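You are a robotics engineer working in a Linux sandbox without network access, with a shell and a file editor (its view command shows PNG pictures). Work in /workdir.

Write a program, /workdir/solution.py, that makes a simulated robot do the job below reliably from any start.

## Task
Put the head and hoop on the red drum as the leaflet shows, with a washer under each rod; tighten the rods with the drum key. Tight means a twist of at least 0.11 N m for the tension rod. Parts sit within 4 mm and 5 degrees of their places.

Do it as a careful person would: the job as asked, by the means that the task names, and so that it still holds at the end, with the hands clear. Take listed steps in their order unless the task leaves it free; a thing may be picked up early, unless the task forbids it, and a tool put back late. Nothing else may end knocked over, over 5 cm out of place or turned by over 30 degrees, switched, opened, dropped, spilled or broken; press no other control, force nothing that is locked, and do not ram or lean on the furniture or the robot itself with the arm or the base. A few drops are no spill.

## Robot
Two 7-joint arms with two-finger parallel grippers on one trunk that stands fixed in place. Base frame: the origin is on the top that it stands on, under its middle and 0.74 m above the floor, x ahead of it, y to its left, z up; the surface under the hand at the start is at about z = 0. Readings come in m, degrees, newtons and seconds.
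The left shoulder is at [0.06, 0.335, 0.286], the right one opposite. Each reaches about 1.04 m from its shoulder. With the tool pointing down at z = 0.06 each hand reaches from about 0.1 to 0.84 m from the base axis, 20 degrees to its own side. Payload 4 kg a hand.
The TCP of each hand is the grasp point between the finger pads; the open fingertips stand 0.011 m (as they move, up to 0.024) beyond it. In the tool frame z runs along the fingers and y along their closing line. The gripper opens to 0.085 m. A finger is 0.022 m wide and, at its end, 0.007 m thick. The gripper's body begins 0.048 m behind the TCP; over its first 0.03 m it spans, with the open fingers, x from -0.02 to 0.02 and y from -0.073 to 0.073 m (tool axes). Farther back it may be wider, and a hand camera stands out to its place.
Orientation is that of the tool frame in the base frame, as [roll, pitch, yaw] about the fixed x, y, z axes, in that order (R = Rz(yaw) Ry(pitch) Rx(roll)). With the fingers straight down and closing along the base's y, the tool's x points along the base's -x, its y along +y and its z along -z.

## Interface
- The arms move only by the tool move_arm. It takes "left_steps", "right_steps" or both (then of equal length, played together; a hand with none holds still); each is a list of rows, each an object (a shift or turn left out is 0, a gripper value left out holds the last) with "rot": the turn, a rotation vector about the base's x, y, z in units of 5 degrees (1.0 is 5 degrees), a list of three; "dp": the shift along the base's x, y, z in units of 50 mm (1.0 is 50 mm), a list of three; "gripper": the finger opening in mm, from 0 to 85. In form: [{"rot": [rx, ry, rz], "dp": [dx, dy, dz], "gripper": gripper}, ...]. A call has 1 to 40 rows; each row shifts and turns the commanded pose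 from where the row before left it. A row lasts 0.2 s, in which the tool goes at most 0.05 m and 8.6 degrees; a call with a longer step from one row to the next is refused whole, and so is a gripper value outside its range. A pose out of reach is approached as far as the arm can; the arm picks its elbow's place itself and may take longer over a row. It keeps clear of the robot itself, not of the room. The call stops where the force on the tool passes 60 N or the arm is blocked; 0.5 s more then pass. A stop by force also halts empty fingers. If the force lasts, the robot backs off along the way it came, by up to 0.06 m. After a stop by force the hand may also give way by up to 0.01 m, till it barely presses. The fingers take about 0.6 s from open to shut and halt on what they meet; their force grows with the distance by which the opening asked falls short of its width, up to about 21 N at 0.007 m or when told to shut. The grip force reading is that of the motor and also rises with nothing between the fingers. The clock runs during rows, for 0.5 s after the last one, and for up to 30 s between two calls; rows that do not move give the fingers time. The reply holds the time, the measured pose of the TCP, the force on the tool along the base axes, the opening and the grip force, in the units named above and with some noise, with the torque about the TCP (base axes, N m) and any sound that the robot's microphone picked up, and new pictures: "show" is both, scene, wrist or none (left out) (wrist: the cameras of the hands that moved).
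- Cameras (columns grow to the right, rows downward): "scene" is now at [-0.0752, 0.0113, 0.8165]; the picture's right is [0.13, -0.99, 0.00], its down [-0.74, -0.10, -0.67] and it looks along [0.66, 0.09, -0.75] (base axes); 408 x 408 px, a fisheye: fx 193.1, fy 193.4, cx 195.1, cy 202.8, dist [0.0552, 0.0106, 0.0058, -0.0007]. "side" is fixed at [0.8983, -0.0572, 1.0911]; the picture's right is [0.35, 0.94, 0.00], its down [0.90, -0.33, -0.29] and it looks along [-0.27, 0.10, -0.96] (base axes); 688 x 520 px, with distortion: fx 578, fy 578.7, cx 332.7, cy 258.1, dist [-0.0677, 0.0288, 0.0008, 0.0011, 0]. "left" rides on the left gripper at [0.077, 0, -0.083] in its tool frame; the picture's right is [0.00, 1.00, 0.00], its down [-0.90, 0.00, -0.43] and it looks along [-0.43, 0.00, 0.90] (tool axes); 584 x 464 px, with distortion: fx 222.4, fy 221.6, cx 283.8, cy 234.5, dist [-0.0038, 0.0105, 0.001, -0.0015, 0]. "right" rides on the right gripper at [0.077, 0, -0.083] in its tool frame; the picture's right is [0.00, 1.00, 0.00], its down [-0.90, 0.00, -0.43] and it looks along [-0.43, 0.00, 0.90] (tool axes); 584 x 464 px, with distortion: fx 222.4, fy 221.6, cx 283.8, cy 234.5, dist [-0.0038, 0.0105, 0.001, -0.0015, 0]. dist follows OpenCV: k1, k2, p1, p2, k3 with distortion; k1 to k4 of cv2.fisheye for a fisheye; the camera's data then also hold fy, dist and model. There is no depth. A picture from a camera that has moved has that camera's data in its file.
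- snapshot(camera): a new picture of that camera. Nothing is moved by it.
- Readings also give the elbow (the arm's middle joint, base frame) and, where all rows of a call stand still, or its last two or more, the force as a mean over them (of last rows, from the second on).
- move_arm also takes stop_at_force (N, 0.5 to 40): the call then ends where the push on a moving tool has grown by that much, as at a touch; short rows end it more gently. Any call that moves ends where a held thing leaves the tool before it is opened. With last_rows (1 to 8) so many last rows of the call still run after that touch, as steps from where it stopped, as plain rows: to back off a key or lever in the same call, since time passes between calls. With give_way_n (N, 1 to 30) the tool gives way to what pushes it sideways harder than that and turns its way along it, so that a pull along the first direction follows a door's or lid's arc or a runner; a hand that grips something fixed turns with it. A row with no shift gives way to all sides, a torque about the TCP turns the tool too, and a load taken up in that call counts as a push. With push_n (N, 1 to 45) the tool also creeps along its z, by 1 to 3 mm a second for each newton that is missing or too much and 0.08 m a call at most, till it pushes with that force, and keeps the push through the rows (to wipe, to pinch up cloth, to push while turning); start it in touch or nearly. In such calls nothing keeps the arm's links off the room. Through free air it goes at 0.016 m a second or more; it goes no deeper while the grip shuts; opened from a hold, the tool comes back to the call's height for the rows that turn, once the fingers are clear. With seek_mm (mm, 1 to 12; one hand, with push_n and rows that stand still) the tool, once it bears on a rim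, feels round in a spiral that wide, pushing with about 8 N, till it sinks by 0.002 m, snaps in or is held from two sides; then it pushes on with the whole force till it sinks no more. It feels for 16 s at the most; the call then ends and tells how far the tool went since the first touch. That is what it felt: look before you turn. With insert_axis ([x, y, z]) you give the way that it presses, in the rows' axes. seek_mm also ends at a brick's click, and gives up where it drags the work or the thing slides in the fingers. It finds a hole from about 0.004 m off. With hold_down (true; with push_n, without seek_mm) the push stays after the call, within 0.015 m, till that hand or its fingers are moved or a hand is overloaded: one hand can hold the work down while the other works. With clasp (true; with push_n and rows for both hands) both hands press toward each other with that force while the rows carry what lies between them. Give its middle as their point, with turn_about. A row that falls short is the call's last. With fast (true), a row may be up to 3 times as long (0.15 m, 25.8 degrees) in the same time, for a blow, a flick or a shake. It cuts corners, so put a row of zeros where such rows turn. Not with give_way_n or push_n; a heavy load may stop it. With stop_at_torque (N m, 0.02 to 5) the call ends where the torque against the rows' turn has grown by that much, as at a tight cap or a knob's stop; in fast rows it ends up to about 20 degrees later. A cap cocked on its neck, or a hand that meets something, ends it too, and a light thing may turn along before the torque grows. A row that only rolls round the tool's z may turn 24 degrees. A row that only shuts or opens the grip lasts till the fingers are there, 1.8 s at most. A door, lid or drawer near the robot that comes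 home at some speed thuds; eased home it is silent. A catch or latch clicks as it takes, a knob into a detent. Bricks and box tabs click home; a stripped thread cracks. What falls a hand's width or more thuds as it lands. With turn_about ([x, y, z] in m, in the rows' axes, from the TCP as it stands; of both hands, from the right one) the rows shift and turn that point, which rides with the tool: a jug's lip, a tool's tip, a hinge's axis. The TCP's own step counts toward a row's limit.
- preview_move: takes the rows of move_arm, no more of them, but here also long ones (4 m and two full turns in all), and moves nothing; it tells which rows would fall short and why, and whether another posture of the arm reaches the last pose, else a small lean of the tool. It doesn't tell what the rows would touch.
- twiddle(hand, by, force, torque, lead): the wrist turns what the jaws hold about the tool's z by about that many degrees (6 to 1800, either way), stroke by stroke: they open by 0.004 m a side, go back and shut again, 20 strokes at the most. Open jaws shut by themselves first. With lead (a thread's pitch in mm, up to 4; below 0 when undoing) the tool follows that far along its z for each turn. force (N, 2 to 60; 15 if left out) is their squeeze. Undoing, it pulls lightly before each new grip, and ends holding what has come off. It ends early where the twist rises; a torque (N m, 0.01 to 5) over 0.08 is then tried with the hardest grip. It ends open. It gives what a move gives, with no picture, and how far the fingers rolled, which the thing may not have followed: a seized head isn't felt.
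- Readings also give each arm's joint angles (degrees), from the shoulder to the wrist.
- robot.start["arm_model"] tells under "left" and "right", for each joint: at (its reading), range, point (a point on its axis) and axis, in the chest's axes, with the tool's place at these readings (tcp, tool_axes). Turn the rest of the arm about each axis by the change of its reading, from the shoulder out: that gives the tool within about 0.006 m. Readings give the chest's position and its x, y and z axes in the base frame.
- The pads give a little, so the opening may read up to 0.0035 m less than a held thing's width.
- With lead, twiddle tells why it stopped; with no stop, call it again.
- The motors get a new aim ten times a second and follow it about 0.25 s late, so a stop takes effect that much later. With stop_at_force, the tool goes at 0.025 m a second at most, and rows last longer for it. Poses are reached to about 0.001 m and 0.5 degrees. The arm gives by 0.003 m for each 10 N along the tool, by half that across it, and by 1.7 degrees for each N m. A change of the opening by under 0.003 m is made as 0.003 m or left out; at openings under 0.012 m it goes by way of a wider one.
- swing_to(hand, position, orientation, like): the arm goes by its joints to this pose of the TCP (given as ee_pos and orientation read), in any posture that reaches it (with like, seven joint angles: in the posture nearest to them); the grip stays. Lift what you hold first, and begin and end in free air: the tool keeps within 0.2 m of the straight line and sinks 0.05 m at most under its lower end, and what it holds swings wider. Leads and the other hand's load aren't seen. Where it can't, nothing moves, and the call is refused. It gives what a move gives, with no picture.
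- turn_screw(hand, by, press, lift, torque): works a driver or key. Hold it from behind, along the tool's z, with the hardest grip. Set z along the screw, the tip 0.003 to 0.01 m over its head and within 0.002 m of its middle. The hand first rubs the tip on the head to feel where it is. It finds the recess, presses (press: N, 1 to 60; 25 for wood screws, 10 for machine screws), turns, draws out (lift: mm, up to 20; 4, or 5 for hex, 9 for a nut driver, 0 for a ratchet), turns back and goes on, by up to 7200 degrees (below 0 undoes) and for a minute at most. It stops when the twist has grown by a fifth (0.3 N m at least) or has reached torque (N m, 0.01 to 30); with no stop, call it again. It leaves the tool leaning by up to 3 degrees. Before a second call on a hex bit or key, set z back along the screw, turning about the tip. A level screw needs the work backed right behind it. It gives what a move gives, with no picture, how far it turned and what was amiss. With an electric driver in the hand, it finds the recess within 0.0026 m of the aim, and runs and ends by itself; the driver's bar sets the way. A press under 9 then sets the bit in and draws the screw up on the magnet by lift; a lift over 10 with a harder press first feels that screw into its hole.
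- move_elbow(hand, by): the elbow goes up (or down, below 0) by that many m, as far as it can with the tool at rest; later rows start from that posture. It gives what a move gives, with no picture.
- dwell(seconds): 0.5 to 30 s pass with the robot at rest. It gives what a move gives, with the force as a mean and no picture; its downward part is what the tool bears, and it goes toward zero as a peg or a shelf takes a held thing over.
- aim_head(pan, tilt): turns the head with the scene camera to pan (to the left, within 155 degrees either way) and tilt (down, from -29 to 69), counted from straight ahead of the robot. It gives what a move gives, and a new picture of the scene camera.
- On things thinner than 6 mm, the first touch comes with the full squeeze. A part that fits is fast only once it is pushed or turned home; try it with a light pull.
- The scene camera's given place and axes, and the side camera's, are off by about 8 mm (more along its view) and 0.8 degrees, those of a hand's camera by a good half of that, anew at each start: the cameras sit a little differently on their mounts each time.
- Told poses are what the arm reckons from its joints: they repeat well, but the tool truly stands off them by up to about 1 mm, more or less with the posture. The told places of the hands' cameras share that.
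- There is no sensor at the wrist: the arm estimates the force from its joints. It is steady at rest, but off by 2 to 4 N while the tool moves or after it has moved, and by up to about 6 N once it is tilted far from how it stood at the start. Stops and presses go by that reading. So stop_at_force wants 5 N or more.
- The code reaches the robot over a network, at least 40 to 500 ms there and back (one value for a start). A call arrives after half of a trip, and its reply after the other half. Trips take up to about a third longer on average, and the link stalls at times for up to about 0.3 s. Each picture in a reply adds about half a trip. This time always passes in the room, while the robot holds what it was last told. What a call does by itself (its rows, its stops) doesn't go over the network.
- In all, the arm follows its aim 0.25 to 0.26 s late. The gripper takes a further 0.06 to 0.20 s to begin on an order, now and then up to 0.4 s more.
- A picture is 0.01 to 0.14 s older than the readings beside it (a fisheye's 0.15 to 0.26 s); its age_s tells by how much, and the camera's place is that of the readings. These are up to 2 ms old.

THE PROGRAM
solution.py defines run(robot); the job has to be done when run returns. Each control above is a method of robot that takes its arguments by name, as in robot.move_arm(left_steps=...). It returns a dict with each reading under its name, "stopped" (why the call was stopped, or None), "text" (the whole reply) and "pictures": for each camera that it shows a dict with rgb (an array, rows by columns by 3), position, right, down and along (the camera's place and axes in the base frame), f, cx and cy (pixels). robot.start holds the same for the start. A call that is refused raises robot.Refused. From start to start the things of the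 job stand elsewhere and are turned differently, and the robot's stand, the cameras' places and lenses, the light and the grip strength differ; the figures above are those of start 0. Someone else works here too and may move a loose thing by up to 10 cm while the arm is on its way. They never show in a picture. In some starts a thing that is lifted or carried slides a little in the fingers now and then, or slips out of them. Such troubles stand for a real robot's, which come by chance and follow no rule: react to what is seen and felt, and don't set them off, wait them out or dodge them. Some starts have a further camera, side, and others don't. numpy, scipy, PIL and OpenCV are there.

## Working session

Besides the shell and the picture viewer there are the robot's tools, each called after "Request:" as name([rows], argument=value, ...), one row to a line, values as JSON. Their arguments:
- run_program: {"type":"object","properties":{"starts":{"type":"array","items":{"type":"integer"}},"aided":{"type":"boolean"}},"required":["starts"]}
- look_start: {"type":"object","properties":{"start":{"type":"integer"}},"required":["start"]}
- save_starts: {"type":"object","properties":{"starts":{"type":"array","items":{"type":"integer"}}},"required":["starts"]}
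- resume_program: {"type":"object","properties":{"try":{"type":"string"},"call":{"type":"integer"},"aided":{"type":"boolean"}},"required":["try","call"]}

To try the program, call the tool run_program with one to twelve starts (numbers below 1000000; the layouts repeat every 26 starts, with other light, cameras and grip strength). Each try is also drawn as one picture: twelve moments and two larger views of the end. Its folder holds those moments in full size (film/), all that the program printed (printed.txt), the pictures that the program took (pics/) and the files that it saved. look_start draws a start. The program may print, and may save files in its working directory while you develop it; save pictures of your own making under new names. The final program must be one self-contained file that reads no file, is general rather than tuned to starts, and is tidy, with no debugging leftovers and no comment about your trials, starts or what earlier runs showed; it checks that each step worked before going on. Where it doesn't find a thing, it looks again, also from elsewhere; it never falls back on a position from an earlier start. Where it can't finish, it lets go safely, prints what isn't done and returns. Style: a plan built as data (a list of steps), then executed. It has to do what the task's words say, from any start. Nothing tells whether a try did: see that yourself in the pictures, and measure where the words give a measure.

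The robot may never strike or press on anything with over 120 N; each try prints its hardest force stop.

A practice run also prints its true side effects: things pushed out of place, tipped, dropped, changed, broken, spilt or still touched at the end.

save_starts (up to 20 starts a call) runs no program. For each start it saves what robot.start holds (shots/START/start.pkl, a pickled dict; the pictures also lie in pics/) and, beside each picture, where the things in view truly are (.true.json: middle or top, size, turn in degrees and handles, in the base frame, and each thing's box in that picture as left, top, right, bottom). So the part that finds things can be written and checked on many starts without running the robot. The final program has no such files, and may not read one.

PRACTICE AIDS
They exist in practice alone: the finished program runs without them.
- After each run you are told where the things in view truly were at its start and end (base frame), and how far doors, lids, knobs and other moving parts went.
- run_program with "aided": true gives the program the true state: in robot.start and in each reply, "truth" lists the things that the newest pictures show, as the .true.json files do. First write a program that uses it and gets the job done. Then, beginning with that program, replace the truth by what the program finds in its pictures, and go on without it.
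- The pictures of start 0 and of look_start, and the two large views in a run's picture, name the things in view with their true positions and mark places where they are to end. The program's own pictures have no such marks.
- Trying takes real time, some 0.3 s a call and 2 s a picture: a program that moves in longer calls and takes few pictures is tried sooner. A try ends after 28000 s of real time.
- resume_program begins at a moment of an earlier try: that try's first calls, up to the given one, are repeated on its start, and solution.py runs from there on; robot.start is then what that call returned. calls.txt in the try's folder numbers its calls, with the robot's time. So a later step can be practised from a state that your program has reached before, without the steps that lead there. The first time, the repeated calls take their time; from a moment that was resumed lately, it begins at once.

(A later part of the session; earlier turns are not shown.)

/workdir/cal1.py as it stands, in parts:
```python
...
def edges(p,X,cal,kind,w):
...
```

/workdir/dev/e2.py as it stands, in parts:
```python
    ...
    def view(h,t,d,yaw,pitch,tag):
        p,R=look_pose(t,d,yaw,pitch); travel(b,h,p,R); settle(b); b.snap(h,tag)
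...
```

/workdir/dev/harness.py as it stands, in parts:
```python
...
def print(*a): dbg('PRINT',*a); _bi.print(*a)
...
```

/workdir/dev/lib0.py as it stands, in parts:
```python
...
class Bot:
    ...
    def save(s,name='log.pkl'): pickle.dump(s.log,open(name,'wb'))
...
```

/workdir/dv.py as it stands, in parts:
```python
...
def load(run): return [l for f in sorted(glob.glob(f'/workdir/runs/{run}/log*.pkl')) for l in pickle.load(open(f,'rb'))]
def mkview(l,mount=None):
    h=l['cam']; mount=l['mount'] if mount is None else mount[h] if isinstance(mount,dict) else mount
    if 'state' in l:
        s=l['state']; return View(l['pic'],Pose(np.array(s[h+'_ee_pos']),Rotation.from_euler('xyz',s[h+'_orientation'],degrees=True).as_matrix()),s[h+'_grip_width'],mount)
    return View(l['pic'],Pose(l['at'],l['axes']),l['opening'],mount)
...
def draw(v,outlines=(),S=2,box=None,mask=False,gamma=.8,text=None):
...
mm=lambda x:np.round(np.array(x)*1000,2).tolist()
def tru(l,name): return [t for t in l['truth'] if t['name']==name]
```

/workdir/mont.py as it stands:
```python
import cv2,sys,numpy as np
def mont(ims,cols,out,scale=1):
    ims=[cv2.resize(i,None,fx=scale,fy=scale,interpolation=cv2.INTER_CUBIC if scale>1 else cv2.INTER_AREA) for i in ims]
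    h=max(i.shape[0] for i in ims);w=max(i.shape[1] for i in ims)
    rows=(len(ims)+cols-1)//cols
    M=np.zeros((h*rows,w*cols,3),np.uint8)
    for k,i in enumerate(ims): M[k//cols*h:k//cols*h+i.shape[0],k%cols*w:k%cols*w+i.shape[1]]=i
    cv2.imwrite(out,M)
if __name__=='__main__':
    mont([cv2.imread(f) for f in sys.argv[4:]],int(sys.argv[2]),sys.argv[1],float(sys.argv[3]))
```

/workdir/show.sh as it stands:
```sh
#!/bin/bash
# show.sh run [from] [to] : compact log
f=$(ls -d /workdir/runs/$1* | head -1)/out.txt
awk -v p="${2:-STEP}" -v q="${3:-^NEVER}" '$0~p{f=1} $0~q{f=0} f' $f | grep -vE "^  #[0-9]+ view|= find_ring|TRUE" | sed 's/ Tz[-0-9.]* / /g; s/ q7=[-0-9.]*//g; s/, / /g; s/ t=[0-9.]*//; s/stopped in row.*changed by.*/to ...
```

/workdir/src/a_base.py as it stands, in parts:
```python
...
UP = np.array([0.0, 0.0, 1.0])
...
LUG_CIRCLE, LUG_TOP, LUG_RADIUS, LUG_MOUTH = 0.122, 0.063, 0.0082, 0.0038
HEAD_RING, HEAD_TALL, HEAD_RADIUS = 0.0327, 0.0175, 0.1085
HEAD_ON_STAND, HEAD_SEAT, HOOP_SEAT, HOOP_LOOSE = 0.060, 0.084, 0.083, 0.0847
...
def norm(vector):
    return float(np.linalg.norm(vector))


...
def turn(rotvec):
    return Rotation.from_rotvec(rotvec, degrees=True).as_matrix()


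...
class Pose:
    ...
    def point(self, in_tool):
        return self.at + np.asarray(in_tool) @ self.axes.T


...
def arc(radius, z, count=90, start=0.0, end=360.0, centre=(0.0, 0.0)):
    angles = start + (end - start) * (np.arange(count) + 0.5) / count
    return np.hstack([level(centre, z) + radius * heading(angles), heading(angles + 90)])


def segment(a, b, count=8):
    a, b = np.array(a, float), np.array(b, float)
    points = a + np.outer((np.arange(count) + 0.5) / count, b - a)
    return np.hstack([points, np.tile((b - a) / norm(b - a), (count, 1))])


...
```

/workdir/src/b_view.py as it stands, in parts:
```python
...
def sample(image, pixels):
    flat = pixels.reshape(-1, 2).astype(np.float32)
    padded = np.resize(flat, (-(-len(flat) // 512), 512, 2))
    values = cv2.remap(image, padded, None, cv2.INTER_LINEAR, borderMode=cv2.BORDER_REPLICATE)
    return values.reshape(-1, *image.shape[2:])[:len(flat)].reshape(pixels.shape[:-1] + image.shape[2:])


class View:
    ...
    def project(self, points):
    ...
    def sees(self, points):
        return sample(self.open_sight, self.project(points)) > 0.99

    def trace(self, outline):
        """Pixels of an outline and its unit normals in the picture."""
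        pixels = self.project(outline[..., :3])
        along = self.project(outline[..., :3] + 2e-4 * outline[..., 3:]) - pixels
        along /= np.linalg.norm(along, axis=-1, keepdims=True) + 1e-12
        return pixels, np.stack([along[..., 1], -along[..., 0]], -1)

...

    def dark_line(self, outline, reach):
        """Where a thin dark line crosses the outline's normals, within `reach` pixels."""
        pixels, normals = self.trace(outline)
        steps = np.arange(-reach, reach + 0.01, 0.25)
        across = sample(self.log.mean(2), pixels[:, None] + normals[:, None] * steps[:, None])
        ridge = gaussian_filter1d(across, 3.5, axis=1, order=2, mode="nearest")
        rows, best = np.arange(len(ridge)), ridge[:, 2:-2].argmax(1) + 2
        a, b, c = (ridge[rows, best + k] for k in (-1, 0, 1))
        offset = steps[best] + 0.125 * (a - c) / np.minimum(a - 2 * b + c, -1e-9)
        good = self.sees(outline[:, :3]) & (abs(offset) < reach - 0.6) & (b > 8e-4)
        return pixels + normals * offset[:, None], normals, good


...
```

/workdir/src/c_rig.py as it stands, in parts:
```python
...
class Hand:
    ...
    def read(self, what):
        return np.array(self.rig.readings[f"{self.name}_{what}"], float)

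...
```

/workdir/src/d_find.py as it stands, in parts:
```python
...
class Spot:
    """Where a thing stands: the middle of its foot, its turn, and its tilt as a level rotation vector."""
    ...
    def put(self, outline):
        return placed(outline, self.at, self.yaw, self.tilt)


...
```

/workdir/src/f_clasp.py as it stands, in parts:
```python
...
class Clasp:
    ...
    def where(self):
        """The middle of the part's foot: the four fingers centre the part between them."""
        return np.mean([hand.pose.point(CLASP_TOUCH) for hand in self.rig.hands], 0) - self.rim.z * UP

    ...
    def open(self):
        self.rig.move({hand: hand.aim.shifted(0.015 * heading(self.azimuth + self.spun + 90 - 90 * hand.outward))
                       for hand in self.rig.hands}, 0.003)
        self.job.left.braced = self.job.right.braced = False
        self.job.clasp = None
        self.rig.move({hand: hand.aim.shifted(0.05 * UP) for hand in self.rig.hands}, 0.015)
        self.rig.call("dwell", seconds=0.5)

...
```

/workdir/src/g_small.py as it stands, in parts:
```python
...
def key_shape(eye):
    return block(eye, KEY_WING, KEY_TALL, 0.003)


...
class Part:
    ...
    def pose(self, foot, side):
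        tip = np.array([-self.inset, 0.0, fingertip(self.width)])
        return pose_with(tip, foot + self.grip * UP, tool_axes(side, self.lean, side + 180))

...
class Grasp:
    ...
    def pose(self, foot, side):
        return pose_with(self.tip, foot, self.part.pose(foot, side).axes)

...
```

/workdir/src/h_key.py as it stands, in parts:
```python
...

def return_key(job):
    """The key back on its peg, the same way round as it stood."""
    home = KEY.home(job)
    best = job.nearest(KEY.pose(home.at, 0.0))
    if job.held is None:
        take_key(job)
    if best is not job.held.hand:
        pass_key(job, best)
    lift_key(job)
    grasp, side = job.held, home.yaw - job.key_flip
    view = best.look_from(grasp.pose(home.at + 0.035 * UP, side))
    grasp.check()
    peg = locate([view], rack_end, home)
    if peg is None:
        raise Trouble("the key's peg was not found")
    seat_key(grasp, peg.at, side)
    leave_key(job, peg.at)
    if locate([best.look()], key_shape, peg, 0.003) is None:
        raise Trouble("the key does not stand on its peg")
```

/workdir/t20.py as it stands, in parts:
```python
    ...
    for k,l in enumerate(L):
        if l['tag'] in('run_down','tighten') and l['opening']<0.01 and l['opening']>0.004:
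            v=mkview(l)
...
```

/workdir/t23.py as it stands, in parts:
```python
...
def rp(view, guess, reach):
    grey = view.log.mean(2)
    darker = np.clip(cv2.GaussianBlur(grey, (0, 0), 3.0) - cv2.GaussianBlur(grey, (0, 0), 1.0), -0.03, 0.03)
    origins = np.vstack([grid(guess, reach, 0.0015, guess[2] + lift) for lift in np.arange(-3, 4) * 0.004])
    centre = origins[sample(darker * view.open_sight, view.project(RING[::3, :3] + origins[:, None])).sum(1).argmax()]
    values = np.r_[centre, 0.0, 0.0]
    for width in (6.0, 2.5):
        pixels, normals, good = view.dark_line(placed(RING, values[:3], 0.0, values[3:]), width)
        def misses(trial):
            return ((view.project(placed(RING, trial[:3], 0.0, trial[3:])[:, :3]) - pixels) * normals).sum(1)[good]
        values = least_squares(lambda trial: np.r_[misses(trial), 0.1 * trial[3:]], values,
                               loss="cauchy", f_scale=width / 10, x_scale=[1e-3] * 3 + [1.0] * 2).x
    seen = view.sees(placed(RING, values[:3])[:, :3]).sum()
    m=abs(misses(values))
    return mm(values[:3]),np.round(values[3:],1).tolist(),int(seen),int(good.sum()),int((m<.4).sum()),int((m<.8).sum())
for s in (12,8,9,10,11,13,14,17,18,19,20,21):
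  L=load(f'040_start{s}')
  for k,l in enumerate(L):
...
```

```bash
cd /workdir && tail -c 2500 runs/015_start0/out.txt; echo; cat runs/015_start0/calls.txt | tail -3; W=200 ./show.sh 040_start20 "STEP 18 " "STEP 20 " | awk 'NR>8 && NR<40'
```

```text
fine 3 [0.4 0.  0.2]
grip left 0 0.0073 21.1 
   T drum key [0.694, 0.145, 0.05] -180.0 1 [0.03, 0.07]
 t 336.5 l [0.6943, 0.1456, 0.0812] [-180.0, 0.1, 0.0] F[0.3, 1.5, -1.4] w0.0073 21.1 | 
 t 337.7 l [0.694, 0.1453, 0.0855] [179.9, 0.1, 0.0] F[-0.1, 0.9, -1.5] w0.0073 20.5 | 
   T drum key [0.694, 0.145, 0.054] -180.0 1 [0.034, 0.075]
 t 338.8 l [0.6941, 0.1453, 0.089] [179.9, 0.0, 0.0] F[0.0, 0.5, -1.4] w0.0067 20.6 | 
   T drum key [0.694, 0.144, 0.058] -180.0 1 [0.038, 0.078]
 t 339.9 l [0.6938, 0.1453, 0.0935] [179.9, 0.0, 0.0] F[0.0, 1.3, -3.2] w0.0067 20.8 | 
   T drum key [0.693, 0.144, 0.063] -180.0 1 [0.043, 0.083]
 t 341.1 l [0.6934, 0.1454, 0.0972] [179.9, 0.0, 0.0] F[0.6, 1.6, -2.2] w0.0067 21.0 | 
   T drum key [0.693, 0.145, 0.066] -180.0 1 [0.046, 0.086]
 t 342.2 l [0.6943, 0.1457, 0.1012] [179.9, 0.1, 0.0] F[0.9, 0.9, -1.9] w0.0067 20.9 | 
   T drum key [0.694, 0.145, 0.07] -180.0 1 [0.05, 0.09]
t=344.3 left at [0.6941 0.1468 0.1995] err [ 0.1  1.1 -0.5] 0.0 F [0.7, 1.4, -1.2] w 0.0067 21.3 
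t=346.0 left at [0.6117 0.0207 0.2003] err [ 0.2 -0.2  0.3] 0.14 F [0.5, 0.2, 0.2] 
fine 3 [0.1 0.2 0.2]
   T drum key [0.611, 0.02, 0.146] -145.0 1 [0.126, 0.166]
 t 409.2 l [0.6117, 0.0208, 0.1708] [-178.0, -2.7, 33.8] F[-1.1, 0.2, 5.6] w0.0067 21.1 | ['turned: 0.0', 'stopped: the bit has found no recess']
[51.7, 60.0, 62.0, 52.6, -46.6, 88.1, -41.1] [0.1, 0.06, 0.02] ['stopped', 'text', 'time', 'chest position', 'chest axes', 'head pan, tilt', 'turned', 'truth', 'pictures']
   T drum key [0.611, 0.022, 0.139] -146.0 3 [0.118, 0.161]
   T tension rod [0.611, 0.02, 0.089] -61.0 0 [0.059, 0.119]
   T drum shell [0.511, -0.05, 0.05] 80.0 0 [0.0, 0.1]

335 409.6 s snapshot
336 409.7 s snapshot
337 409.8 s snapshot
  #396 10 l [560.0 -24.1 162.6] [179.9 0.1 36.4] F[-0.6 -0.1 8.0] w6.7 
  #397 1 l [560.0 -24.0 162.5] [179.9 0.1 36.4] F[1.1 -0.8 1.9] w24.0 
  #398 1 l [560.1 -24.2 161.6] [179.9 0.1 36.4] F[1.5 -0.9 2.1] w24.0 
  #399 1 l [560.8 -24.4 163.6] [179.9 0.1 36.4] F[-0.7 0.6 -0.4] w24.0 
  #400 1 l [560.4 -24.4 163.1] [179.9 0.2 36.4] F[-0.2 0.5 -0.2] w6.7 
  #401 9 l [561.0 -23.9 163.6] [-179.9 0.6 -143.6] F[2.4 2.2 1.6] w6.7 
  #402 10 l [560.0 -25.0 162.7] [179.9 -0.2 36.5] F[2.2 -0.5 1.4] w56.4 
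  #403 10 l [561.0 -24.1 162.3] [-179.8 0.3 -143.5] F[2.9 1.0 0.6] w6.7 
  #404 10 l [560.2 -24.6 162.4] [179.9 0.1 36.8] F[1.0 0.4 -0.7] w56.4 
  #405 10 l [561.2 -23.8 161.9] [-179.7 0.3 -143.5] F[4.6 0.6 0.4] w6.7 
  #406 10 l [559.9 -24.5 161.1] [-179.8 0.2 36.6] F[1.3 0.6 0.8] w55.6 
  #407 10 l [560.6 -23.7 162.0] [-179.5 0.3 -143.4] F[3.0 2.1 0.2] w6.7 
  #408 10 l [560.2 -24.6 160.9] [179.8 0.0 36.6] F[-1.1 -0.8 1.2] w56.4 
  #409 10 l [560.3 -24.1 160.5] [-179.7 0.2 -143.7] F[1.8 -1.1 0.9] w6.7 
  #410 10 l [560.7 -24.7 161.0] [180.0 -0.2 36.7] F[0.0 -0.2 1.6] w56.4 
  #411 10 l [559.9 -24.5 160.2] [-179.7 -0.1 -143.5] F[2.9 1.4 -0.9] w6.7 
  #412 10 l [560.1 -24.7 160.2] [180.0 -0.2 36.5] F[0.6 0.6 1.6] w56.4 
  #413 10 l [560.2 -24.1 160.1] [-179.4 0.2 -143.4] F[3.4 -1.9 3.1] w6.7 
  #414 10 l [560.4 -24.6 159.6] [179.8 -0.1 36.6] F[-0.8 -0.1 0.2] w56.4 
  #415 10 l [560.1 -24.3 159.6] [-179.5 0.1 -143.6] F[2.9 -2.1 2.1] w6.7 
  #416 10 l [560.4 -24.4 158.9] [179.8 0.0 36.5] F[0.4 -0.3 1.6] w56.4 
  #417 10 l [560.4 -24.2 159.1] [-179.7 -0.1 -143.5] F[1.0 -2.9 3.8] w6.7 
  #418 10 l [560.2 -24.7 158.4] [179.9 -0.2 36.7] F[1.2 -1.2 0.1] w56.4 
  #419 10 l [560.7 -24.0 158.1] [-179.2 0.1 -143.6] F[0.2 -4.6 3.5] w6.7 
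  #420 10 l [560.5 -24.8 158.0] [179.9 -0.1 36.6] F[1.5 0.4 -0.9] w56.4 
  #421 10 l [560.6 -23.5 157.9] [-179.0 0.0 -143.7] F[0.2 -2.9 4.0] w6.7 
  #422 10 l [560.0 -24.3 157.7] [180.0 -0.2 36.6] F[-0.6 -0.3 -0.3] w56.4 
  #423 9 l [560.5 -23.8 157.1] [-179.4 -0.3 -112.1] F[-1.0 -2.5 2.8] w6.7 
STEP 19 tighten rod 4 real 2347 robot 952.6
  #424 5 l [560.5 -24.0 157.1] [-179.4 0.0 -120.0] F[2.9 -1.4 4.6] w6.7 
  #425 1 l [560.6 -23.9 157.0] [-179.4 -0.1 -120.1] F[1.3 1.1 0.5] w24.0 
```

```bash
cd /workdir && cat > t24.py <<'E'
from dv import *
import sys
ims=[];S=[]
for s in (8,9,10,11,13,17,18,19,20,21):
    L=load(f'040_start{s}')
    for k,l in enumerate(L):
        if l['tag'] in('run_down','tighten','return_key') and 0.004<l['opening']<0.01 and tru(l,'drum key'):
            S.append((s,k,l))
pickle.dump(S,open('/tmp/heldkey.pkl','wb')); print(len(S))
seen={}
for s,k,l in S:
    if seen.get((s,l['cam']),0)>=1: continue
    seen[s,l['cam']]=1
    v=mkview(l); key=tru(l,'drum key')[0]
    c=np.array(key['centre']); sp=Spot(c-0.02*UP,v.pose.side)
    u=v.project(c+0.012*UP).astype(int)
    ims.append(draw(v,[sp.put(key_shape(turn(-sp.yaw*UP)@(v.eye-sp.at)))[::3]],S=4,box=(u[0]-22,u[1]-60,u[0]+22,u[1]+50),text=f"{s}:{k}",gamma=.6))
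mont(ims,10,'v/a.png')
E
python3 t24.py
```

```text
59
```

View /workdir/v/a.png

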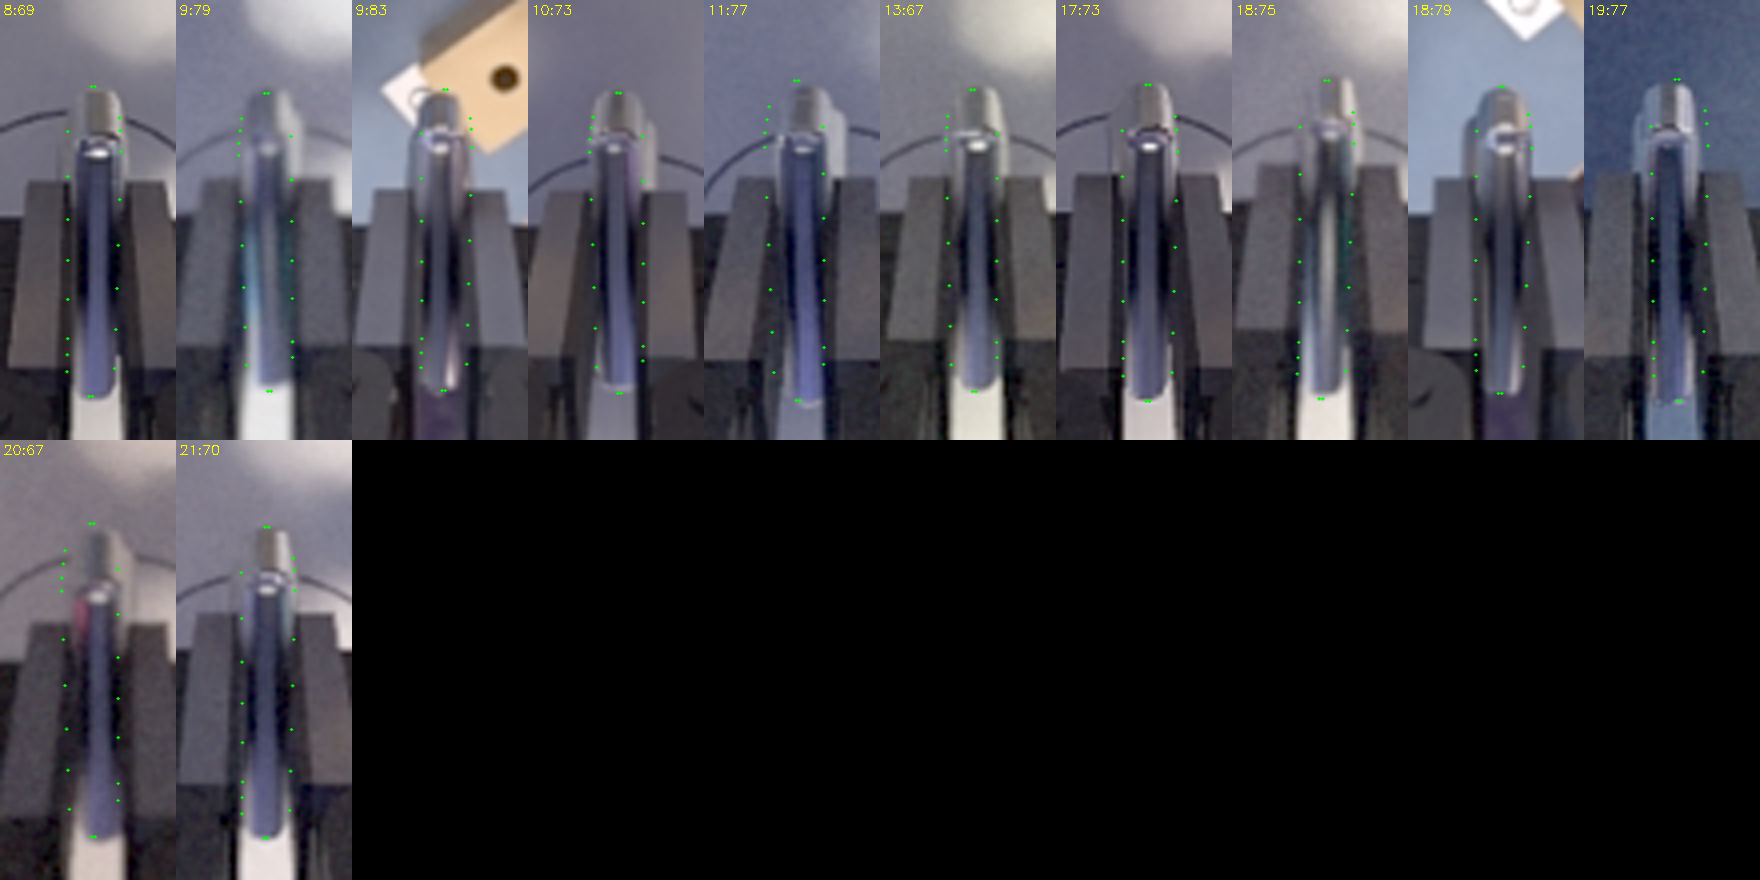

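```bash
cd /workdir && cat > t25.py <<'E'
from dv import *
S=pickle.load(open('/tmp/heldkey.pkl','rb'))
def ends(view,tip):
    # silhouette points of the wing's two ends in the tool's xz plane
    eye=(view.eye-view.pose.at)@view.pose.axes
    out=[]
    for cx,cz,s in((0.020,-0.028,1),(-0.020,-0.037,-1)):
        c=tip+(cx,0,cz); d=c-eye; d[1]=0; d/=norm(d); n=s*np.array([d[2],0,-d[0]])
        out.append(c+0.003*n)
    return out
rows=[];ims=[]
for s,k,l in S:
    v=mkview(l); key=tru(l,'drum key')[0]
    tip=(np.array(key['centre'])-0.02*UP-v.pose.at)@v.pose.axes*(1,0,1)
    strips=[]
    r=[]
    for e in ends(v,tip):
        u=v.project(v.pose.point(e)); 
        ys=np.arange(-14,14.01,.25); xs=np.arange(-2,2.1,1)
        P=sample(v.log,u+np.stack(np.meshgrid(xs,ys),-1)).mean(1)
        g=np.linalg.norm(gaussian_filter1d(P,3,axis=0,order=1),axis=1)*4
        m=abs(ys)<=3.5; i=np.argmax(g*m); r+= [ys[i],g[i],g[~m].max()]
        strips.append(sample(v.rgb,u+np.stack(np.meshgrid(np.arange(-8,8.01,.25),ys),-1)))
    rows.append(r); print(s,k,l['cam'][0],mm(tip)[::2],np.round(r,2).tolist())
    im=np.vstack(strips); im=(255*(im[...,::-1]/255)**.6).astype(np.uint8); im[56,:8]=(0,255,0); im[113+56,:8]=(0,255,0); ims.append(im)
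rows=np.array(rows); print(np.median(rows,0),rows.std(0))
mont(ims,20,'v/a.png',1.4)
E
python3 t25.py
```

```text
8 69 l [0.46, 51.3] [1.25, 0.19, 0.25, 0.75, 0.51, 0.04]
8 70 l [0.23, 51.6] [0.25, 0.19, 0.19, -0.25, 0.31, 0.62]
8 71 l [-0.0, 51.9] [-0.5, 0.07, 0.32, 0.5, 0.72, 0.11]
8 72 l [-2.04, 49.4] [-2.0, 0.32, 0.3, -1.75, 0.08, 0.03]
8 73 l [-0.94, 52.7] [0.0, 0.22, 0.2, -1.0, 0.24, 0.05]
8 74 l [-0.97, 51.0] [0.25, 0.01, 0.45, -0.5, 0.21, 0.03]
8 75 l [0.28, 52.2] [-0.25, 0.68, 0.42, 0.5, 0.29, 0.17]
8 76 l [1.02, 50.8] [0.5, 0.5, 0.8, -1.0, 0.5, 0.06]
9 79 l [-0.16, 51.5] [-1.0, 0.13, 0.18, -1.5, 0.49, 0.1]
9 80 l [0.67, 50.8] [-1.0, 0.52, 0.28, -1.0, 0.36, 0.25]
9 81 l [-1.05, 52.1] [0.5, 0.05, 0.15, -0.75, 0.33, 0.14]
9 83 r [1.79, 52.1] [0.75, 0.55, 0.38, -0.25, 0.33, 0.11]
9 84 r [4.28, 50.49] [-3.5, 0.07, 0.47, -0.25, 0.39, 0.1]
10 73 l [-0.02, 55.9] [0.25, 0.13, 0.2, -2.25, 0.29, 0.1]
10 74 l [-0.05, 51.6] [-0.75, 0.3, 0.33, 0.25, 0.56, 0.08]
10 75 l [0.11, 52.2] [0.75, 0.82, 0.37, 0.75, 0.15, 0.15]
10 76 l [0.8, 50.8] [0.0, 0.29, 0.26, -1.25, 0.32, 0.22]
10 77 l [-0.17, 50.8] [0.0, 0.36, 0.22, 0.5, 0.5, 0.04]
10 78 l [0.18, 51.7] [0.25, 0.13, 0.3, 0.25, 0.08, 0.08]
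10 79 l [0.71, 52.2] [1.75, 0.22, 0.4, 0.0, 0.57, 0.12]
10 80 l [-0.76, 52.6] [-0.75, 0.48, 0.56, -1.25, 0.36, 0.03]
11 77 l [1.74, 51.09] [1.75, 0.16, 0.14, 0.0, 0.2, 0.08]
11 78 l [-0.4, 50.8] [0.0, 0.45, 0.1, 0.0, 0.15, 0.15]
13 67 l [-0.18, 51.7] [-0.5, 0.14, 0.35, -0.5, 0.53, 0.06]
13 68 l [-0.05, 50.9] [0.25, 0.25, 0.35, -0.75, 0.49, 0.06]
13 69 l [-0.3, 50.8] [-1.5, 0.21, 0.24, -0.25, 0.58, 0.06]
13 70 l [1.05, 51.39] [1.0, 0.24, 0.07, 1.0, 0.23, 0.02]
13 71 l [1.04, 50.5] [-0.75, 0.19, 0.31, -0.25, 0.35, 0.32]
13 72 l [0.62, 50.7] [-0.25, 0.04, 0.31, 2.25, 0.33, 0.12]
13 73 l [0.19, 51.5] [-0.75, 0.71, 0.75, -0.25, 0.4, 0.19]
13 74 l [0.01, 51.9] [0.0, 0.5, 0.55, -1.25, 0.39, 0.03]
17 73 l [0.13, 51.9] [-0.25, 0.12, 0.24, -0.25, 0.7, 0.03]
17 74 l [-0.09, 52.4] [0.25, 0.3, 0.53, 1.25, 0.84, 0.02]
17 75 l [-0.01, 59.9] [0.25, 0.83, 0.38, -0.5, 0.37, 0.39]
18 75 l [-1.07, 51.11] [-1.0, 0.15, 0.23, -1.25, 0.58, 0.05]
18 76 l [1.07, 51.5] [0.0, 0.26, 0.39, -0.75, 0.64, 0.06]
18 77 l [-1.15, 50.2] [-0.75, 0.17, 0.38, -2.25, 0.55, 0.21]
18 79 r [0.09, 52.3] [0.25, 0.28, 0.55, 0.0, 0.39, 0.05]
18 80 r [6.0, 50.36] [-3.5, 0.09, 0.25, 3.0, 0.31, 0.28]
19 77 l [1.05, 50.89] [1.75, 0.22, 0.3, 0.0, 0.2, 0.04]
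19 78 l [-0.34, 50.1] [-1.25, 0.51, 0.45, -2.25, 0.36, 0.2]
19 79 l [0.8, 51.1] [0.0, 0.3, 0.14, 0.0, 0.25, 0.09]
19 80 l [-1.39, 50.6] [-1.5, 0.12, 0.32, -2.0, 0.32, 0.05]
19 81 l [0.7, 52.0] [-2.0, 0.23, 0.32, 3.5, 0.3, 0.3]
19 82 l [-1.31, 51.1] [2.25, 0.06, 0.22, -0.5, 0.51, 0.63]
19 83 l [-0.97, 51.7] [-1.25, 0.34, 0.33, -1.0, 0.2, 0.05]
19 84 l [-1.38, 52.19] [0.5, 0.5, 0.62, -0.5, 0.36, 0.04]
20 67 l [0.8, 51.8] [2.75, 0.2, 0.14, 1.0, 0.49, 0.06]
20 68 l [2.79, 51.69] [0.5, 0.14, 0.05, 0.5, 0.17, 0.14]
20 69 l [-0.77, 51.7] [-1.5, 0.31, 0.18, -0.25, 0.47, 0.06]
20 70 l [2.23, 51.2] [0.75, 0.15, 0.11, 0.75, 0.33, 0.04]
21 70 l [0.11, 51.1] [0.5, 0.2, 0.33, 0.0, 0.68, 0.04]
21 71 l [-0.14, 50.4] [0.5, 0.15, 0.54, -1.25, 0.46, 0.09]
21 72 l [0.28, 50.9] [0.75, 0.15, 0.27, -0.5, 0.59, 0.06]
21 73 l [-0.26, 51.2] [1.25, 0.22, 0.33, 1.25, 0.24, 0.02]
21 74 l [0.48, 51.9] [2.0, 0.24, 0.34, 0.75, 0.41, 0.33]
21 75 l [1.19, 52.2] [1.75, 0.13, 0.4, -0.25, 0.22, 0.56]
21 76 l [0.06, 51.1] [0.75, 0.44, 0.31, 0.75, 0.33, 0.22]
21 77 l [-0.21, 51.4] [0.75, 0.35, 0.82, -1.0, 0.3, 0.04]
[ 0.25        0.22191031  0.31661788 -0.25        0.3595058   0.07905028] [1.21603525 0.18743054 0.16377635 1.12213759 0.16309227 0.13938858]
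```

View /workdir/v/a.png

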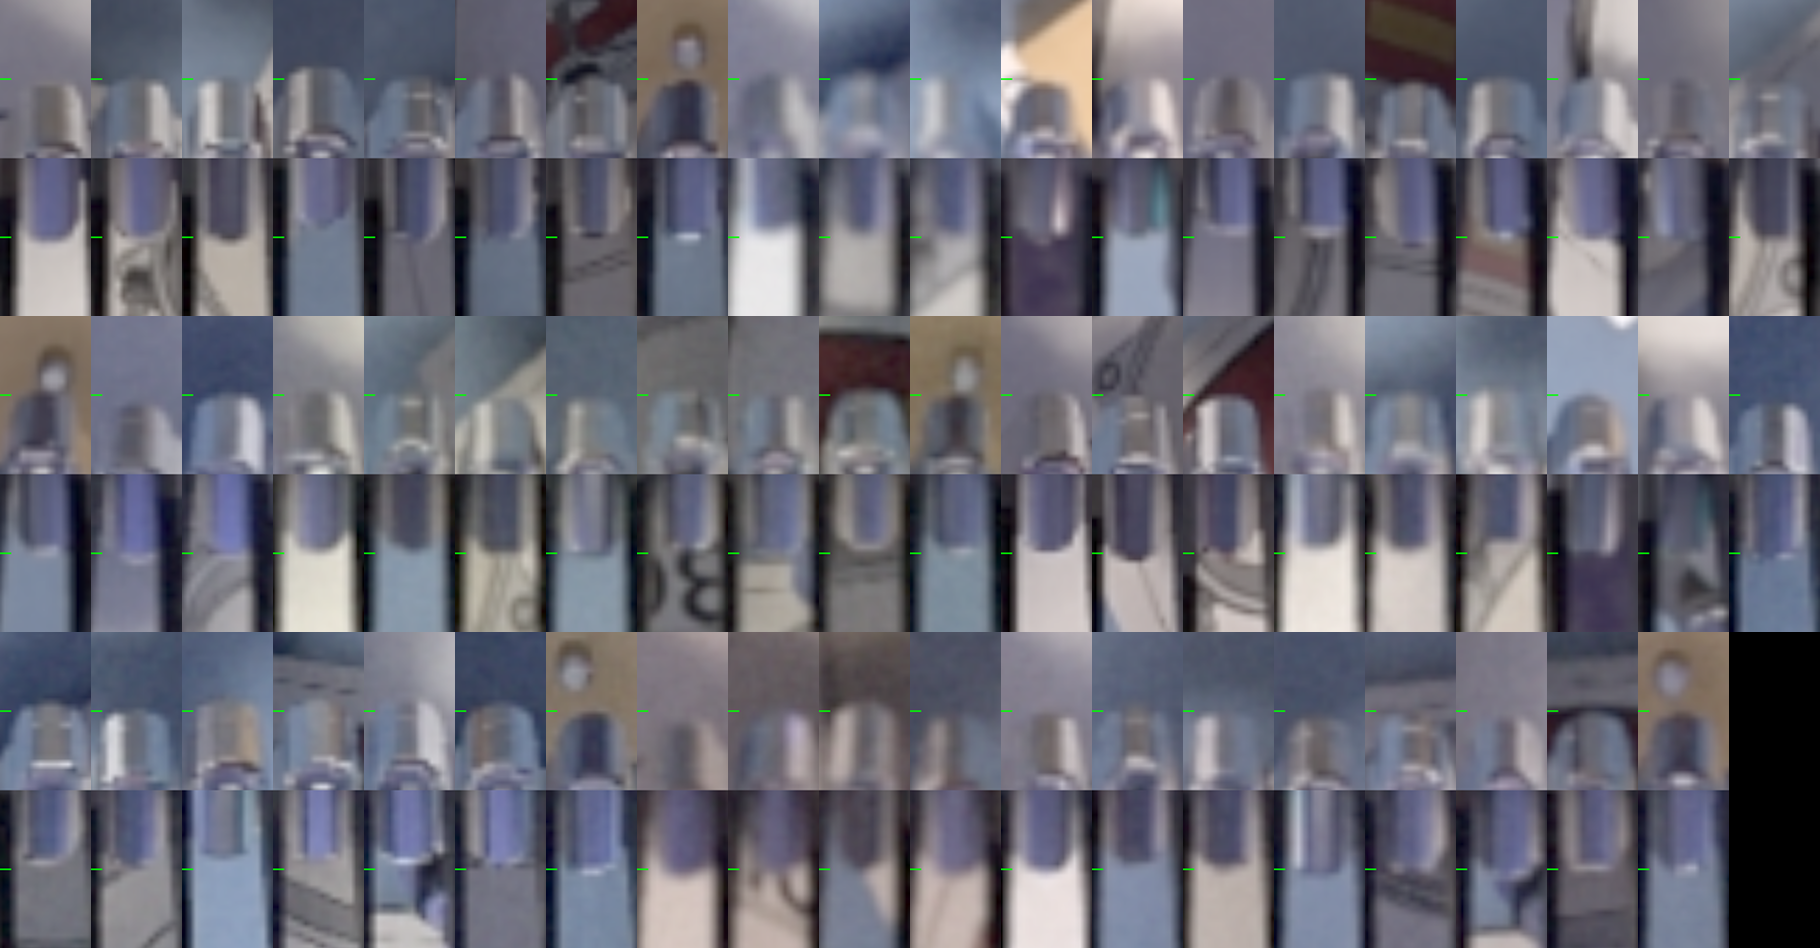

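```bash
cd /workdir && cat > t26.py <<'E'
from dv import *
S=pickle.load(open('/tmp/heldkey.pkl','rb'))
def wing_ends(eye):
    """The rounded ends of the key's wing, as seen along it."""
    caps = []
    for x, z, out, spread in ((0.020, 0.028, 1, 65), (-0.020, 0.037, -1, 45)):
        sight = np.array([x, 0.0, z]) - eye * (1, 0, 1)
        normal = out * np.cross(sight, (0.0, 1.0, 0.0)) / norm(sight)
        axes = np.array([normal, (0.0, 1.0, 0.0), np.zeros(3)])
        cap = arc(0.0033, 0.0, 11, -spread, spread)
        caps.append(np.hstack([cap[:, :3] @ axes + (x, 0.0, z) - 0.0003 * normal, cap[:, 3:] @ axes]))
    return np.vstack(caps)
rows=[]
for s,k,l in S:
    v=mkview(l); key=tru(l,'drum key')[0]
    tip=(np.array(key['centre'])-0.02*UP-v.pose.at)@v.pose.axes*(1,0,1)
    nominal=np.array([0,0,0.0514])
    flip=v.pose.axes@np.diag([1,-1,-1.])
    foot=v.pose.point(nominal)
    o=wing_ends((v.eye-foot)@flip); o=np.hstack([o[:,:3]@flip.T+foot,o[:,3:]@flip.T])
    X,Z=np.meshgrid(np.arange(-8,8.01,.2),np.arange(-3,12.01,.25))
    best=None
    for y in (-.0005,0,.0005):
        sh=np.stack([X,X*0+y*1e3,Z],-1).reshape(-1,3)*1e-3@v.pose.axes.T
        sc=v.edges(o+np.hstack([sh,0*sh])[:,None],.7)
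        best=sc if best is None else np.where((sc.mean(1)>best.mean(1))[:,None],sc,best)
    tot=best.mean(1)-0.06*np.minimum((Z.ravel()/1.5)**2,1)
    i=tot.argmax(); e=np.array([X.ravel()[i],Z.ravel()[i]+51.4])-tip[::2]*1e3
    rows.append(e)
    if abs(e).max()>1.2 or abs(tip[0])>.002 or tip[2]>.054: print(s,k,mm(tip)[::2],np.round(e,1),np.round([best[i,:11].mean(),best[i,11:].mean()],2))
rows=np.array(rows); print(np.median(rows,0),rows.std(0),np.median(abs(rows-np.median(rows,0)),0)*1.48)
E
python3 t26.py
```

```text
8 71 [-0.0, 51.9] [ 1.2 -1.3] [0.2  0.54]
8 72 [-2.04, 49.4] [ 2.2 -1. ] [0.55 0.09]
8 75 [0.28, 52.2] [ 0.9 -1.5] [0.43 0.19]
9 81 [-1.05, 52.1] [ 1.3 -0.7] [-0.01  0.34]
9 84 [4.28, 50.49] [-10.5  11.4] [0.55 0.57]
10 73 [-0.02, 55.9] [ 3.  -4.2] [0.2  0.11]
10 74 [-0.05, 51.6] [ 2.  -2.4] [0.61 0.17]
10 75 [0.11, 52.2] [ 1.3 -3.8] [0.75 0.03]
10 76 [0.8, 50.8] [ 1.4 -2.4] [0.62 0.27]
11 77 [1.74, 51.09] [ 0.9 -2.7] [0.35 0.16]
13 70 [1.05, 51.39] [ 1.1 -2.5] [0.55 0.28]
13 72 [0.62, 50.7] [-8.6  6.5] [0.15 0.24]
13 74 [0.01, 51.9] [-0.4  1.3] [0.48 0.42]
17 74 [-0.09, 52.4] [ 0.5 -1.5] [0.26 0.58]
17 75 [-0.01, 59.9] [-0.2  0.2] [0.73 0.21]
18 77 [-1.15, 50.2] [-0.   1.7] [0.43 0.36]
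18 80 [6.0, 50.36] [-11.2  12. ] [0.42 0.22]
19 78 [-0.34, 50.1] [ 1.7 -1.7] [0.62 0.39]
19 81 [0.7, 52.0] [ 1.9 -0.8] [0.51 0.13]
19 82 [-1.31, 51.1] [-6.7 -0.2] [0.26 0.18]
20 68 [2.79, 51.69] [ 0.4 -0. ] [0.48 0.2 ]
20 69 [-0.77, 51.7] [ 1.8 -1.1] [0.74 0.34]
20 70 [2.23, 51.2] [-0.2 -0.5] [0.19 0.42]
21 74 [0.48, 51.9] [-5.5 -0.5] [0.33 0.37]
21 75 [1.19, 52.2] [-5.8 -3.3] [0.39 0.36]
21 77 [-0.21, 51.4] [ 1.4 -2.7] [0.54 0.15]
[ 0.33226832 -0.4453488 ] [2.8012489  2.66785292] [0.80160719 0.82148536]
```

```bash
cd /workdir && cat > t27.py <<'E'
from dv import *
S=pickle.load(open('/tmp/heldkey.pkl','rb'))
def cap(eye,x,z,out,spread,r=0.003,n=11):
    sight = np.array([x, 0.0, z]) - eye * (1, 0, 1)
    normal = out * np.cross(sight, (0.0, 1.0, 0.0)) / norm(sight)
    axes = np.array([normal, (0.0, 1.0, 0.0), np.zeros(3)])
    c = arc(0.0033, 0.0, n, -spread, spread)
    return np.hstack([c[:, :3] @ axes + (x, 0.0, z) +(r- 0.0033) * normal, c[:, 3:] @ axes])
def wing(eye):
    return np.vstack([cap(eye,0.020,0.028,1,65),cap(eye,-0.020,0.037,-1,40)])
def top(x0,x1,n): return np.vstack([segment((x,-.0008,.04),(x,.0008,.04),1) for x in np.linspace(x0,x1,n)])
def glint(): return np.vstack([segment((x,-.001,z),(x,.001,z),2) for x,z in ((.0212,.0397),(.022,.0392),(.0227,.0383))])
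import sys
for wt,wg in((0,0),(.5,0),(0,.5),(.5,.5),(1,1)):
  rows=[];bad=[]
  for s,k,l in S:
    v=mkview(l); key=tru(l,'drum key')[0]
    tip=(np.array(key['centre'])-0.02*UP-v.pose.at)@v.pose.axes*(1,0,1)
    flip=v.pose.axes@np.diag([1,-1,-1.]); foot=v.pose.point(tip)
    o=np.vstack([wing((v.eye-foot)@flip),top(-.018,.018,30),glint()]); o=np.hstack([o[:,:3]@flip.T+foot,o[:,3:]@flip.T])
    r=[]
    for ax in (0,2):
        D=np.arange(-9,9.01,.1); 
        tots=[]
        for y in (-.0005,0,.0005):
            sh=D[:,None]*1e-3*v.pose.axes[:,ax]+y*v.pose.axes[:,1]
            sc=v.edges(o+np.hstack([sh,0*sh])[:,None],.7)
            tots.append(sc[:,:22].mean(1)-wt*np.maximum(sc[:,22:52],0).max(1)+wg*sc[:,52:].mean(1))
        tot=np.max(tots,0); r.append(D[tot.argmax()])
    rows.append(r)
    if abs(r[0])>2 or abs(r[1])>3: bad.append((s,k,np.round(r,1).tolist()))
  rows=np.array(rows); print(wt,wg,np.median(rows,0),rows.std(0),np.median(abs(rows-np.median(rows,0)),0)*1.48,bad)
E
python3 t27.py
```

```text
0 0 [0.2 0.2] [2.67586916 2.02788093] [0.888 0.888] [(8, 75, [-6.5, -0.7]), (8, 76, [-7.4, 0.7]), (10, 78, [-6.9, 0.7]), (11, 77, [-7.7, -1.8]), (13, 72, [-2.1, -1.7]), (18, 80, [-8.3, -7.6]), (19, 81, [1.5, -8.2]), (19, 82, [-6.8, -8.3]), (21, 74, [-5.7, -0.6]), (21, 75, [-9.0, -0.0])]
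0.5 0 [0.2 0.2] [1.64143945 1.42487242] [0.74  0.888] [(10, 78, [-6.9, 0.7]), (13, 72, [-2.2, -1.7]), (19, 81, [1.5, -8.2]), (19, 82, [-6.9, 0.2]), (21, 74, [-5.9, -0.6])]
0 0.5 [0.2 0.2] [1.55700639 1.16517997] [0.888 0.888] [(18, 80, [9.0, 0.3]), (19, 81, [1.2, 3.1]), (21, 74, [-5.7, -5.0])]
0.5 0.5 [0.1 0.2] [0.713509   0.96881866] [0.74  1.036] [(19, 81, [1.2, 3.1])]
1 1 [0.1 0.1] [1.40126958 1.13328123] [0.74  1.036] [(9, 84, [9.0, 0.2]), (10, 77, [-0.9, -3.7])]
```

```bash
cd /workdir && cat > t28.py <<'E'
exec(open('t27.py').read().split('import sys')[0])
X,Z=np.meshgrid(np.arange(-14,14.01,.2),np.arange(-12,14.01,.4)); maps=[]
for s,k,l in S:
    v=mkview(l); key=tru(l,'drum key')[0]
    tip=(np.array(key['centre'])-0.02*UP-v.pose.at)@v.pose.axes*(1,0,1)
    flip=v.pose.axes@np.diag([1,-1,-1.]); foot=v.pose.point(tip)
    o=np.vstack([wing((v.eye-foot)@flip),top(-.018,.018,30),glint()]); o=np.hstack([o[:,:3]@flip.T+foot,o[:,3:]@flip.T])
    T=[]
    for y in (-.0005,0,.0005):
        sh=np.stack([X,X*0+y*1e3,Z],-1).reshape(-1,3)*1e-3@v.pose.axes.T
        sc=v.edges(o+np.hstack([sh,0*sh])[:,None],.7)
        T.append(np.stack([sc[:,:11].mean(1),sc[:,11:22].mean(1),np.maximum(sc[:,22:52],0).max(1),sc[:,52:].mean(1)]))
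    maps.append(np.array(T))
maps=np.array(maps); np.save('/tmp/maps.npy',maps)
x,z=X.ravel(),Z.ravel()
for wn,wt,wg,px,pz in((.5,.5,.5,.1,.1),(.5,.5,.5,.05,.05),(.5,.5,.3,.1,.1),(.7,.5,.5,.1,.1),(.7,.7,.4,.08,.08),(1,.5,.5,.1,.1),(.5,.3,.3,.05,.05)):
  tot=(wn*maps[:,:,0]+.5*maps[:,:,1]-wt*maps[:,:,2]+wg*maps[:,:,3]).max(1)
  out=[]
  for dx,dz in((0,0),(1,.5),(5,0),(-5,0),(0,8),(0,4),(1,8)):
    bx,bz=x+dx,z+dz
    pr=px*np.minimum((bx/2.5)**2,1)+pz*np.minimum((bz/1.2)**2,1)+9*((abs(bx)>8)|(bz<-2)|(bz>12))+.03*np.minimum(abs(bx),abs(bz))
    i=(tot-pr).argmax(1); ex,ez=x[i],z[i]
    out.append(f"{(abs(ex)>2.5).sum()}/{(abs(ez)>3).sum()} {np.median(abs(ex))*1.48:.2f}")
  print(wn,wt,wg,px,pz,out)
E
python3 t28.py
```

```text
0.5 0.5 0.5 0.1 0.1 ['0/0 0.59', '0/0 0.59', '7/5 0.59', '0/0 0.59', '6/7 0.59', '3/14 0.59', '6/6 1.18']
0.5 0.5 0.5 0.05 0.05 ['0/0 0.59', '0/0 0.89', '8/7 0.89', '0/0 0.89', '6/8 0.59', '3/11 0.59', '6/7 1.18']
0.5 0.5 0.3 0.1 0.1 ['0/0 0.59', '0/0 0.59', '6/4 0.59', '0/0 0.59', '7/8 0.59', '4/15 0.59', '8/8 1.18']
0.7 0.5 0.5 0.1 0.1 ['0/0 0.59', '0/0 0.59', '6/3 0.59', '0/0 0.59', '6/6 0.59', '4/16 0.59', '6/6 1.18']
0.7 0.7 0.4 0.08 0.08 ['0/0 0.59', '0/0 0.59', '7/4 0.89', '0/0 0.59', '6/7 0.59', '5/16 0.89', '7/7 1.18']
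1 0.5 0.5 0.1 0.1 ['0/0 0.59', '1/0 0.59', '7/3 0.89', '0/0 0.59', '7/9 0.59', '5/18 0.89', '10/11 1.18']
0.5 0.3 0.3 0.05 0.05 ['0/0 0.59', '0/0 0.89', '7/3 0.89', '0/0 0.89', '6/8 0.59', '6/13 0.59', '7/10 1.18']
```

```bash
cd /workdir && cp -r src src_040 && python3 - <<'E'
import re
def sub(f,a,b):
    s=open(f).read(); assert s.count(a)==1,(f,a,s.count(a)); open(f,'w').write(s.replace(a,b))
# ring line: ridge filter as wide as the line
sub('src/a_base.py',"HEAD_RING, HEAD_TALL, HEAD_RADIUS = 0.0327, 0.0175, 0.1085","HEAD_RING, HEAD_LINE, HEAD_TALL, HEAD_RADIUS = 0.0327, 0.0013, 0.0175, 0.1085")
sub('src/b_view.py','''    def dark_line(self, outline, reach):
        """Where a thin dark line crosses the outline's normals, within `reach` pixels."""
        pixels, normals = self.trace(outline)
        steps = np.arange(-reach, reach + 0.01, 0.25)
        across = sample(self.log.mean(2), pixels[:, None] + normals[:, None] * steps[:, None])
        ridge = gaussian_filter1d(across, 3.5, axis=1, order=2, mode="nearest")
        rows, best = np.arange(len(ridge)), ridge[:, 2:-2].argmax(1) + 2
        a, b, c = (ridge[rows, best + k] for k in (-1, 0, 1))
        offset = steps[best] + 0.125 * (a - c) / np.minimum(a - 2 * b + c, -1e-9)
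        good = self.sees(outline[:, :3]) & (abs(offset) < reach - 0.6) & (b > 8e-4)
''','''    def dark_line(self, outline, reach, width):
        """Where a dark line of this width crosses the outline's normals, within `reach` pixels."""
        pixels, normals = self.trace(outline)
        depth = np.median((outline[:, :3] - self.eye) @ self.frame[:, 2])
        blur = np.clip(2.0 * self.picture["f"] * width / depth, 3.5, 10.0)
        steps = np.arange(-reach - 6, reach + 6.01, 0.25)
        across = sample(self.log.mean(2), pixels[:, None] + normals[:, None] * steps[:, None])
        ridge = gaussian_filter1d(across, blur, axis=1, order=2, mode="nearest") * blur ** 2
        rows, best = np.arange(len(ridge)), ridge[:, 26:-26].argmax(1) + 26
        a, b, c = (ridge[rows, best + k] for k in (-1, 0, 1))
        offset = steps[best] + 0.125 * (a - c) / np.minimum(a - 2 * b + c, -1e-9)
        good = self.sees(outline[:, :3]) & (abs(offset) < reach - 0.6) & (b > 0.01)
''')
sub('src/d_find.py',"values[3:]), width)\n        if good","values[3:]), width, HEAD_LINE)\n        if good")
E
sed -i 's/values\[3:\]), width)$/values[3:]), width, HEAD_LINE)/' t23.py; python3 t23.py
```

```text
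12 15 [517.0, -43.0, 147.75] ([517.72, -43.2, 147.43], [-0.2, -1.0], 62, 62, 62, 62)
12 16 [516.0, -43.0, 147.75] ([516.86, -42.26, 147.47], [-0.1, -0.9], 62, 62, 61, 62)
8 15 [508.0, 24.0, 145.75] ([507.8, 23.85, 144.98], [0.1, -0.3], 54, 54, 54, 54)
8 16 [509.0, 24.0, 145.75] ([509.4, 24.2, 145.23], [0.2, -0.4], 54, 54, 54, 54)
9 15 [508.0, -49.0, 147.75] ([507.43, -49.71, 147.21], [-0.6, -0.5], 61, 61, 61, 61)
9 16 [505.0, -50.0, 146.75] ([504.94, -50.3, 147.05], [-0.6, -0.5], 61, 61, 61, 61)
10 15 [507.0, -8.0, 147.75] ([506.63, -8.31, 147.45], [-0.1, -0.2], 65, 65, 65, 65)
10 16 [506.0, -10.0, 147.75] ([505.95, -9.83, 147.4], [-0.2, -0.4], 65, 65, 65, 65)
11 15 [506.0, -27.0, 146.75] ([504.64, -26.73, 146.67], [-0.1, -0.5], 60, 60, 60, 60)
11 16 [505.0, -28.0, 146.75] ([504.24, -27.84, 146.44], [-0.1, -0.5], 60, 60, 60, 60)
13 15 [504.0, -18.0, 145.75] ([503.29, -17.4, 145.71], [-0.3, -1.1], 56, 56, 56, 56)
13 16 [502.0, -19.0, 145.75] ([501.6, -18.48, 145.51], [-0.3, -0.9], 55, 55, 55, 55)
14 15 [500.0, 28.0, 144.75] ([500.03, 28.29, 144.22], [0.0, -0.2], 54, 54, 54, 54)
14 16 [501.0, 27.0, 144.75] ([501.24, 27.32, 144.37], [0.2, -0.2], 54, 54, 54, 54)
17 15 [490.0, -43.0, 146.75] ([490.02, -42.95, 146.51], [-0.7, -1.0], 63, 64, 64, 64)
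17 16 [489.0, -42.0, 146.75] ([488.78, -41.63, 146.18], [-0.7, -0.8], 63, 63, 63, 63)
18 15 [527.0, -65.0, 145.75] ([526.35, -64.83, 146.29], [-0.3, -1.0], 59, 59, 59, 59)
18 16 [525.0, -65.0, 145.75] ([524.87, -65.4, 146.19], [-0.3, -1.0], 59, 58, 58, 58)
19 15 [520.0, 4.0, 144.75] ([519.99, 4.54, 145.06], [0.1, -0.5], 58, 58, 58, 58)
19 16 [521.0, 5.0, 144.75] ([521.48, 6.09, 145.51], [-0.1, -0.4], 58, 59, 59, 59)
20 15 [488.0, 75.0, 145.75] ([487.89, 75.81, 145.38], [0.3, -0.4], 66, 66, 66, 66)
20 16 [491.0, 75.0, 145.75] ([490.4, 75.58, 144.93], [0.5, -0.4], 66, 66, 66, 66)
21 15 [523.0, 20.0, 144.75] ([523.73, 19.26, 144.36], [-0.2, 0.1], 54, 54, 54, 54)
```

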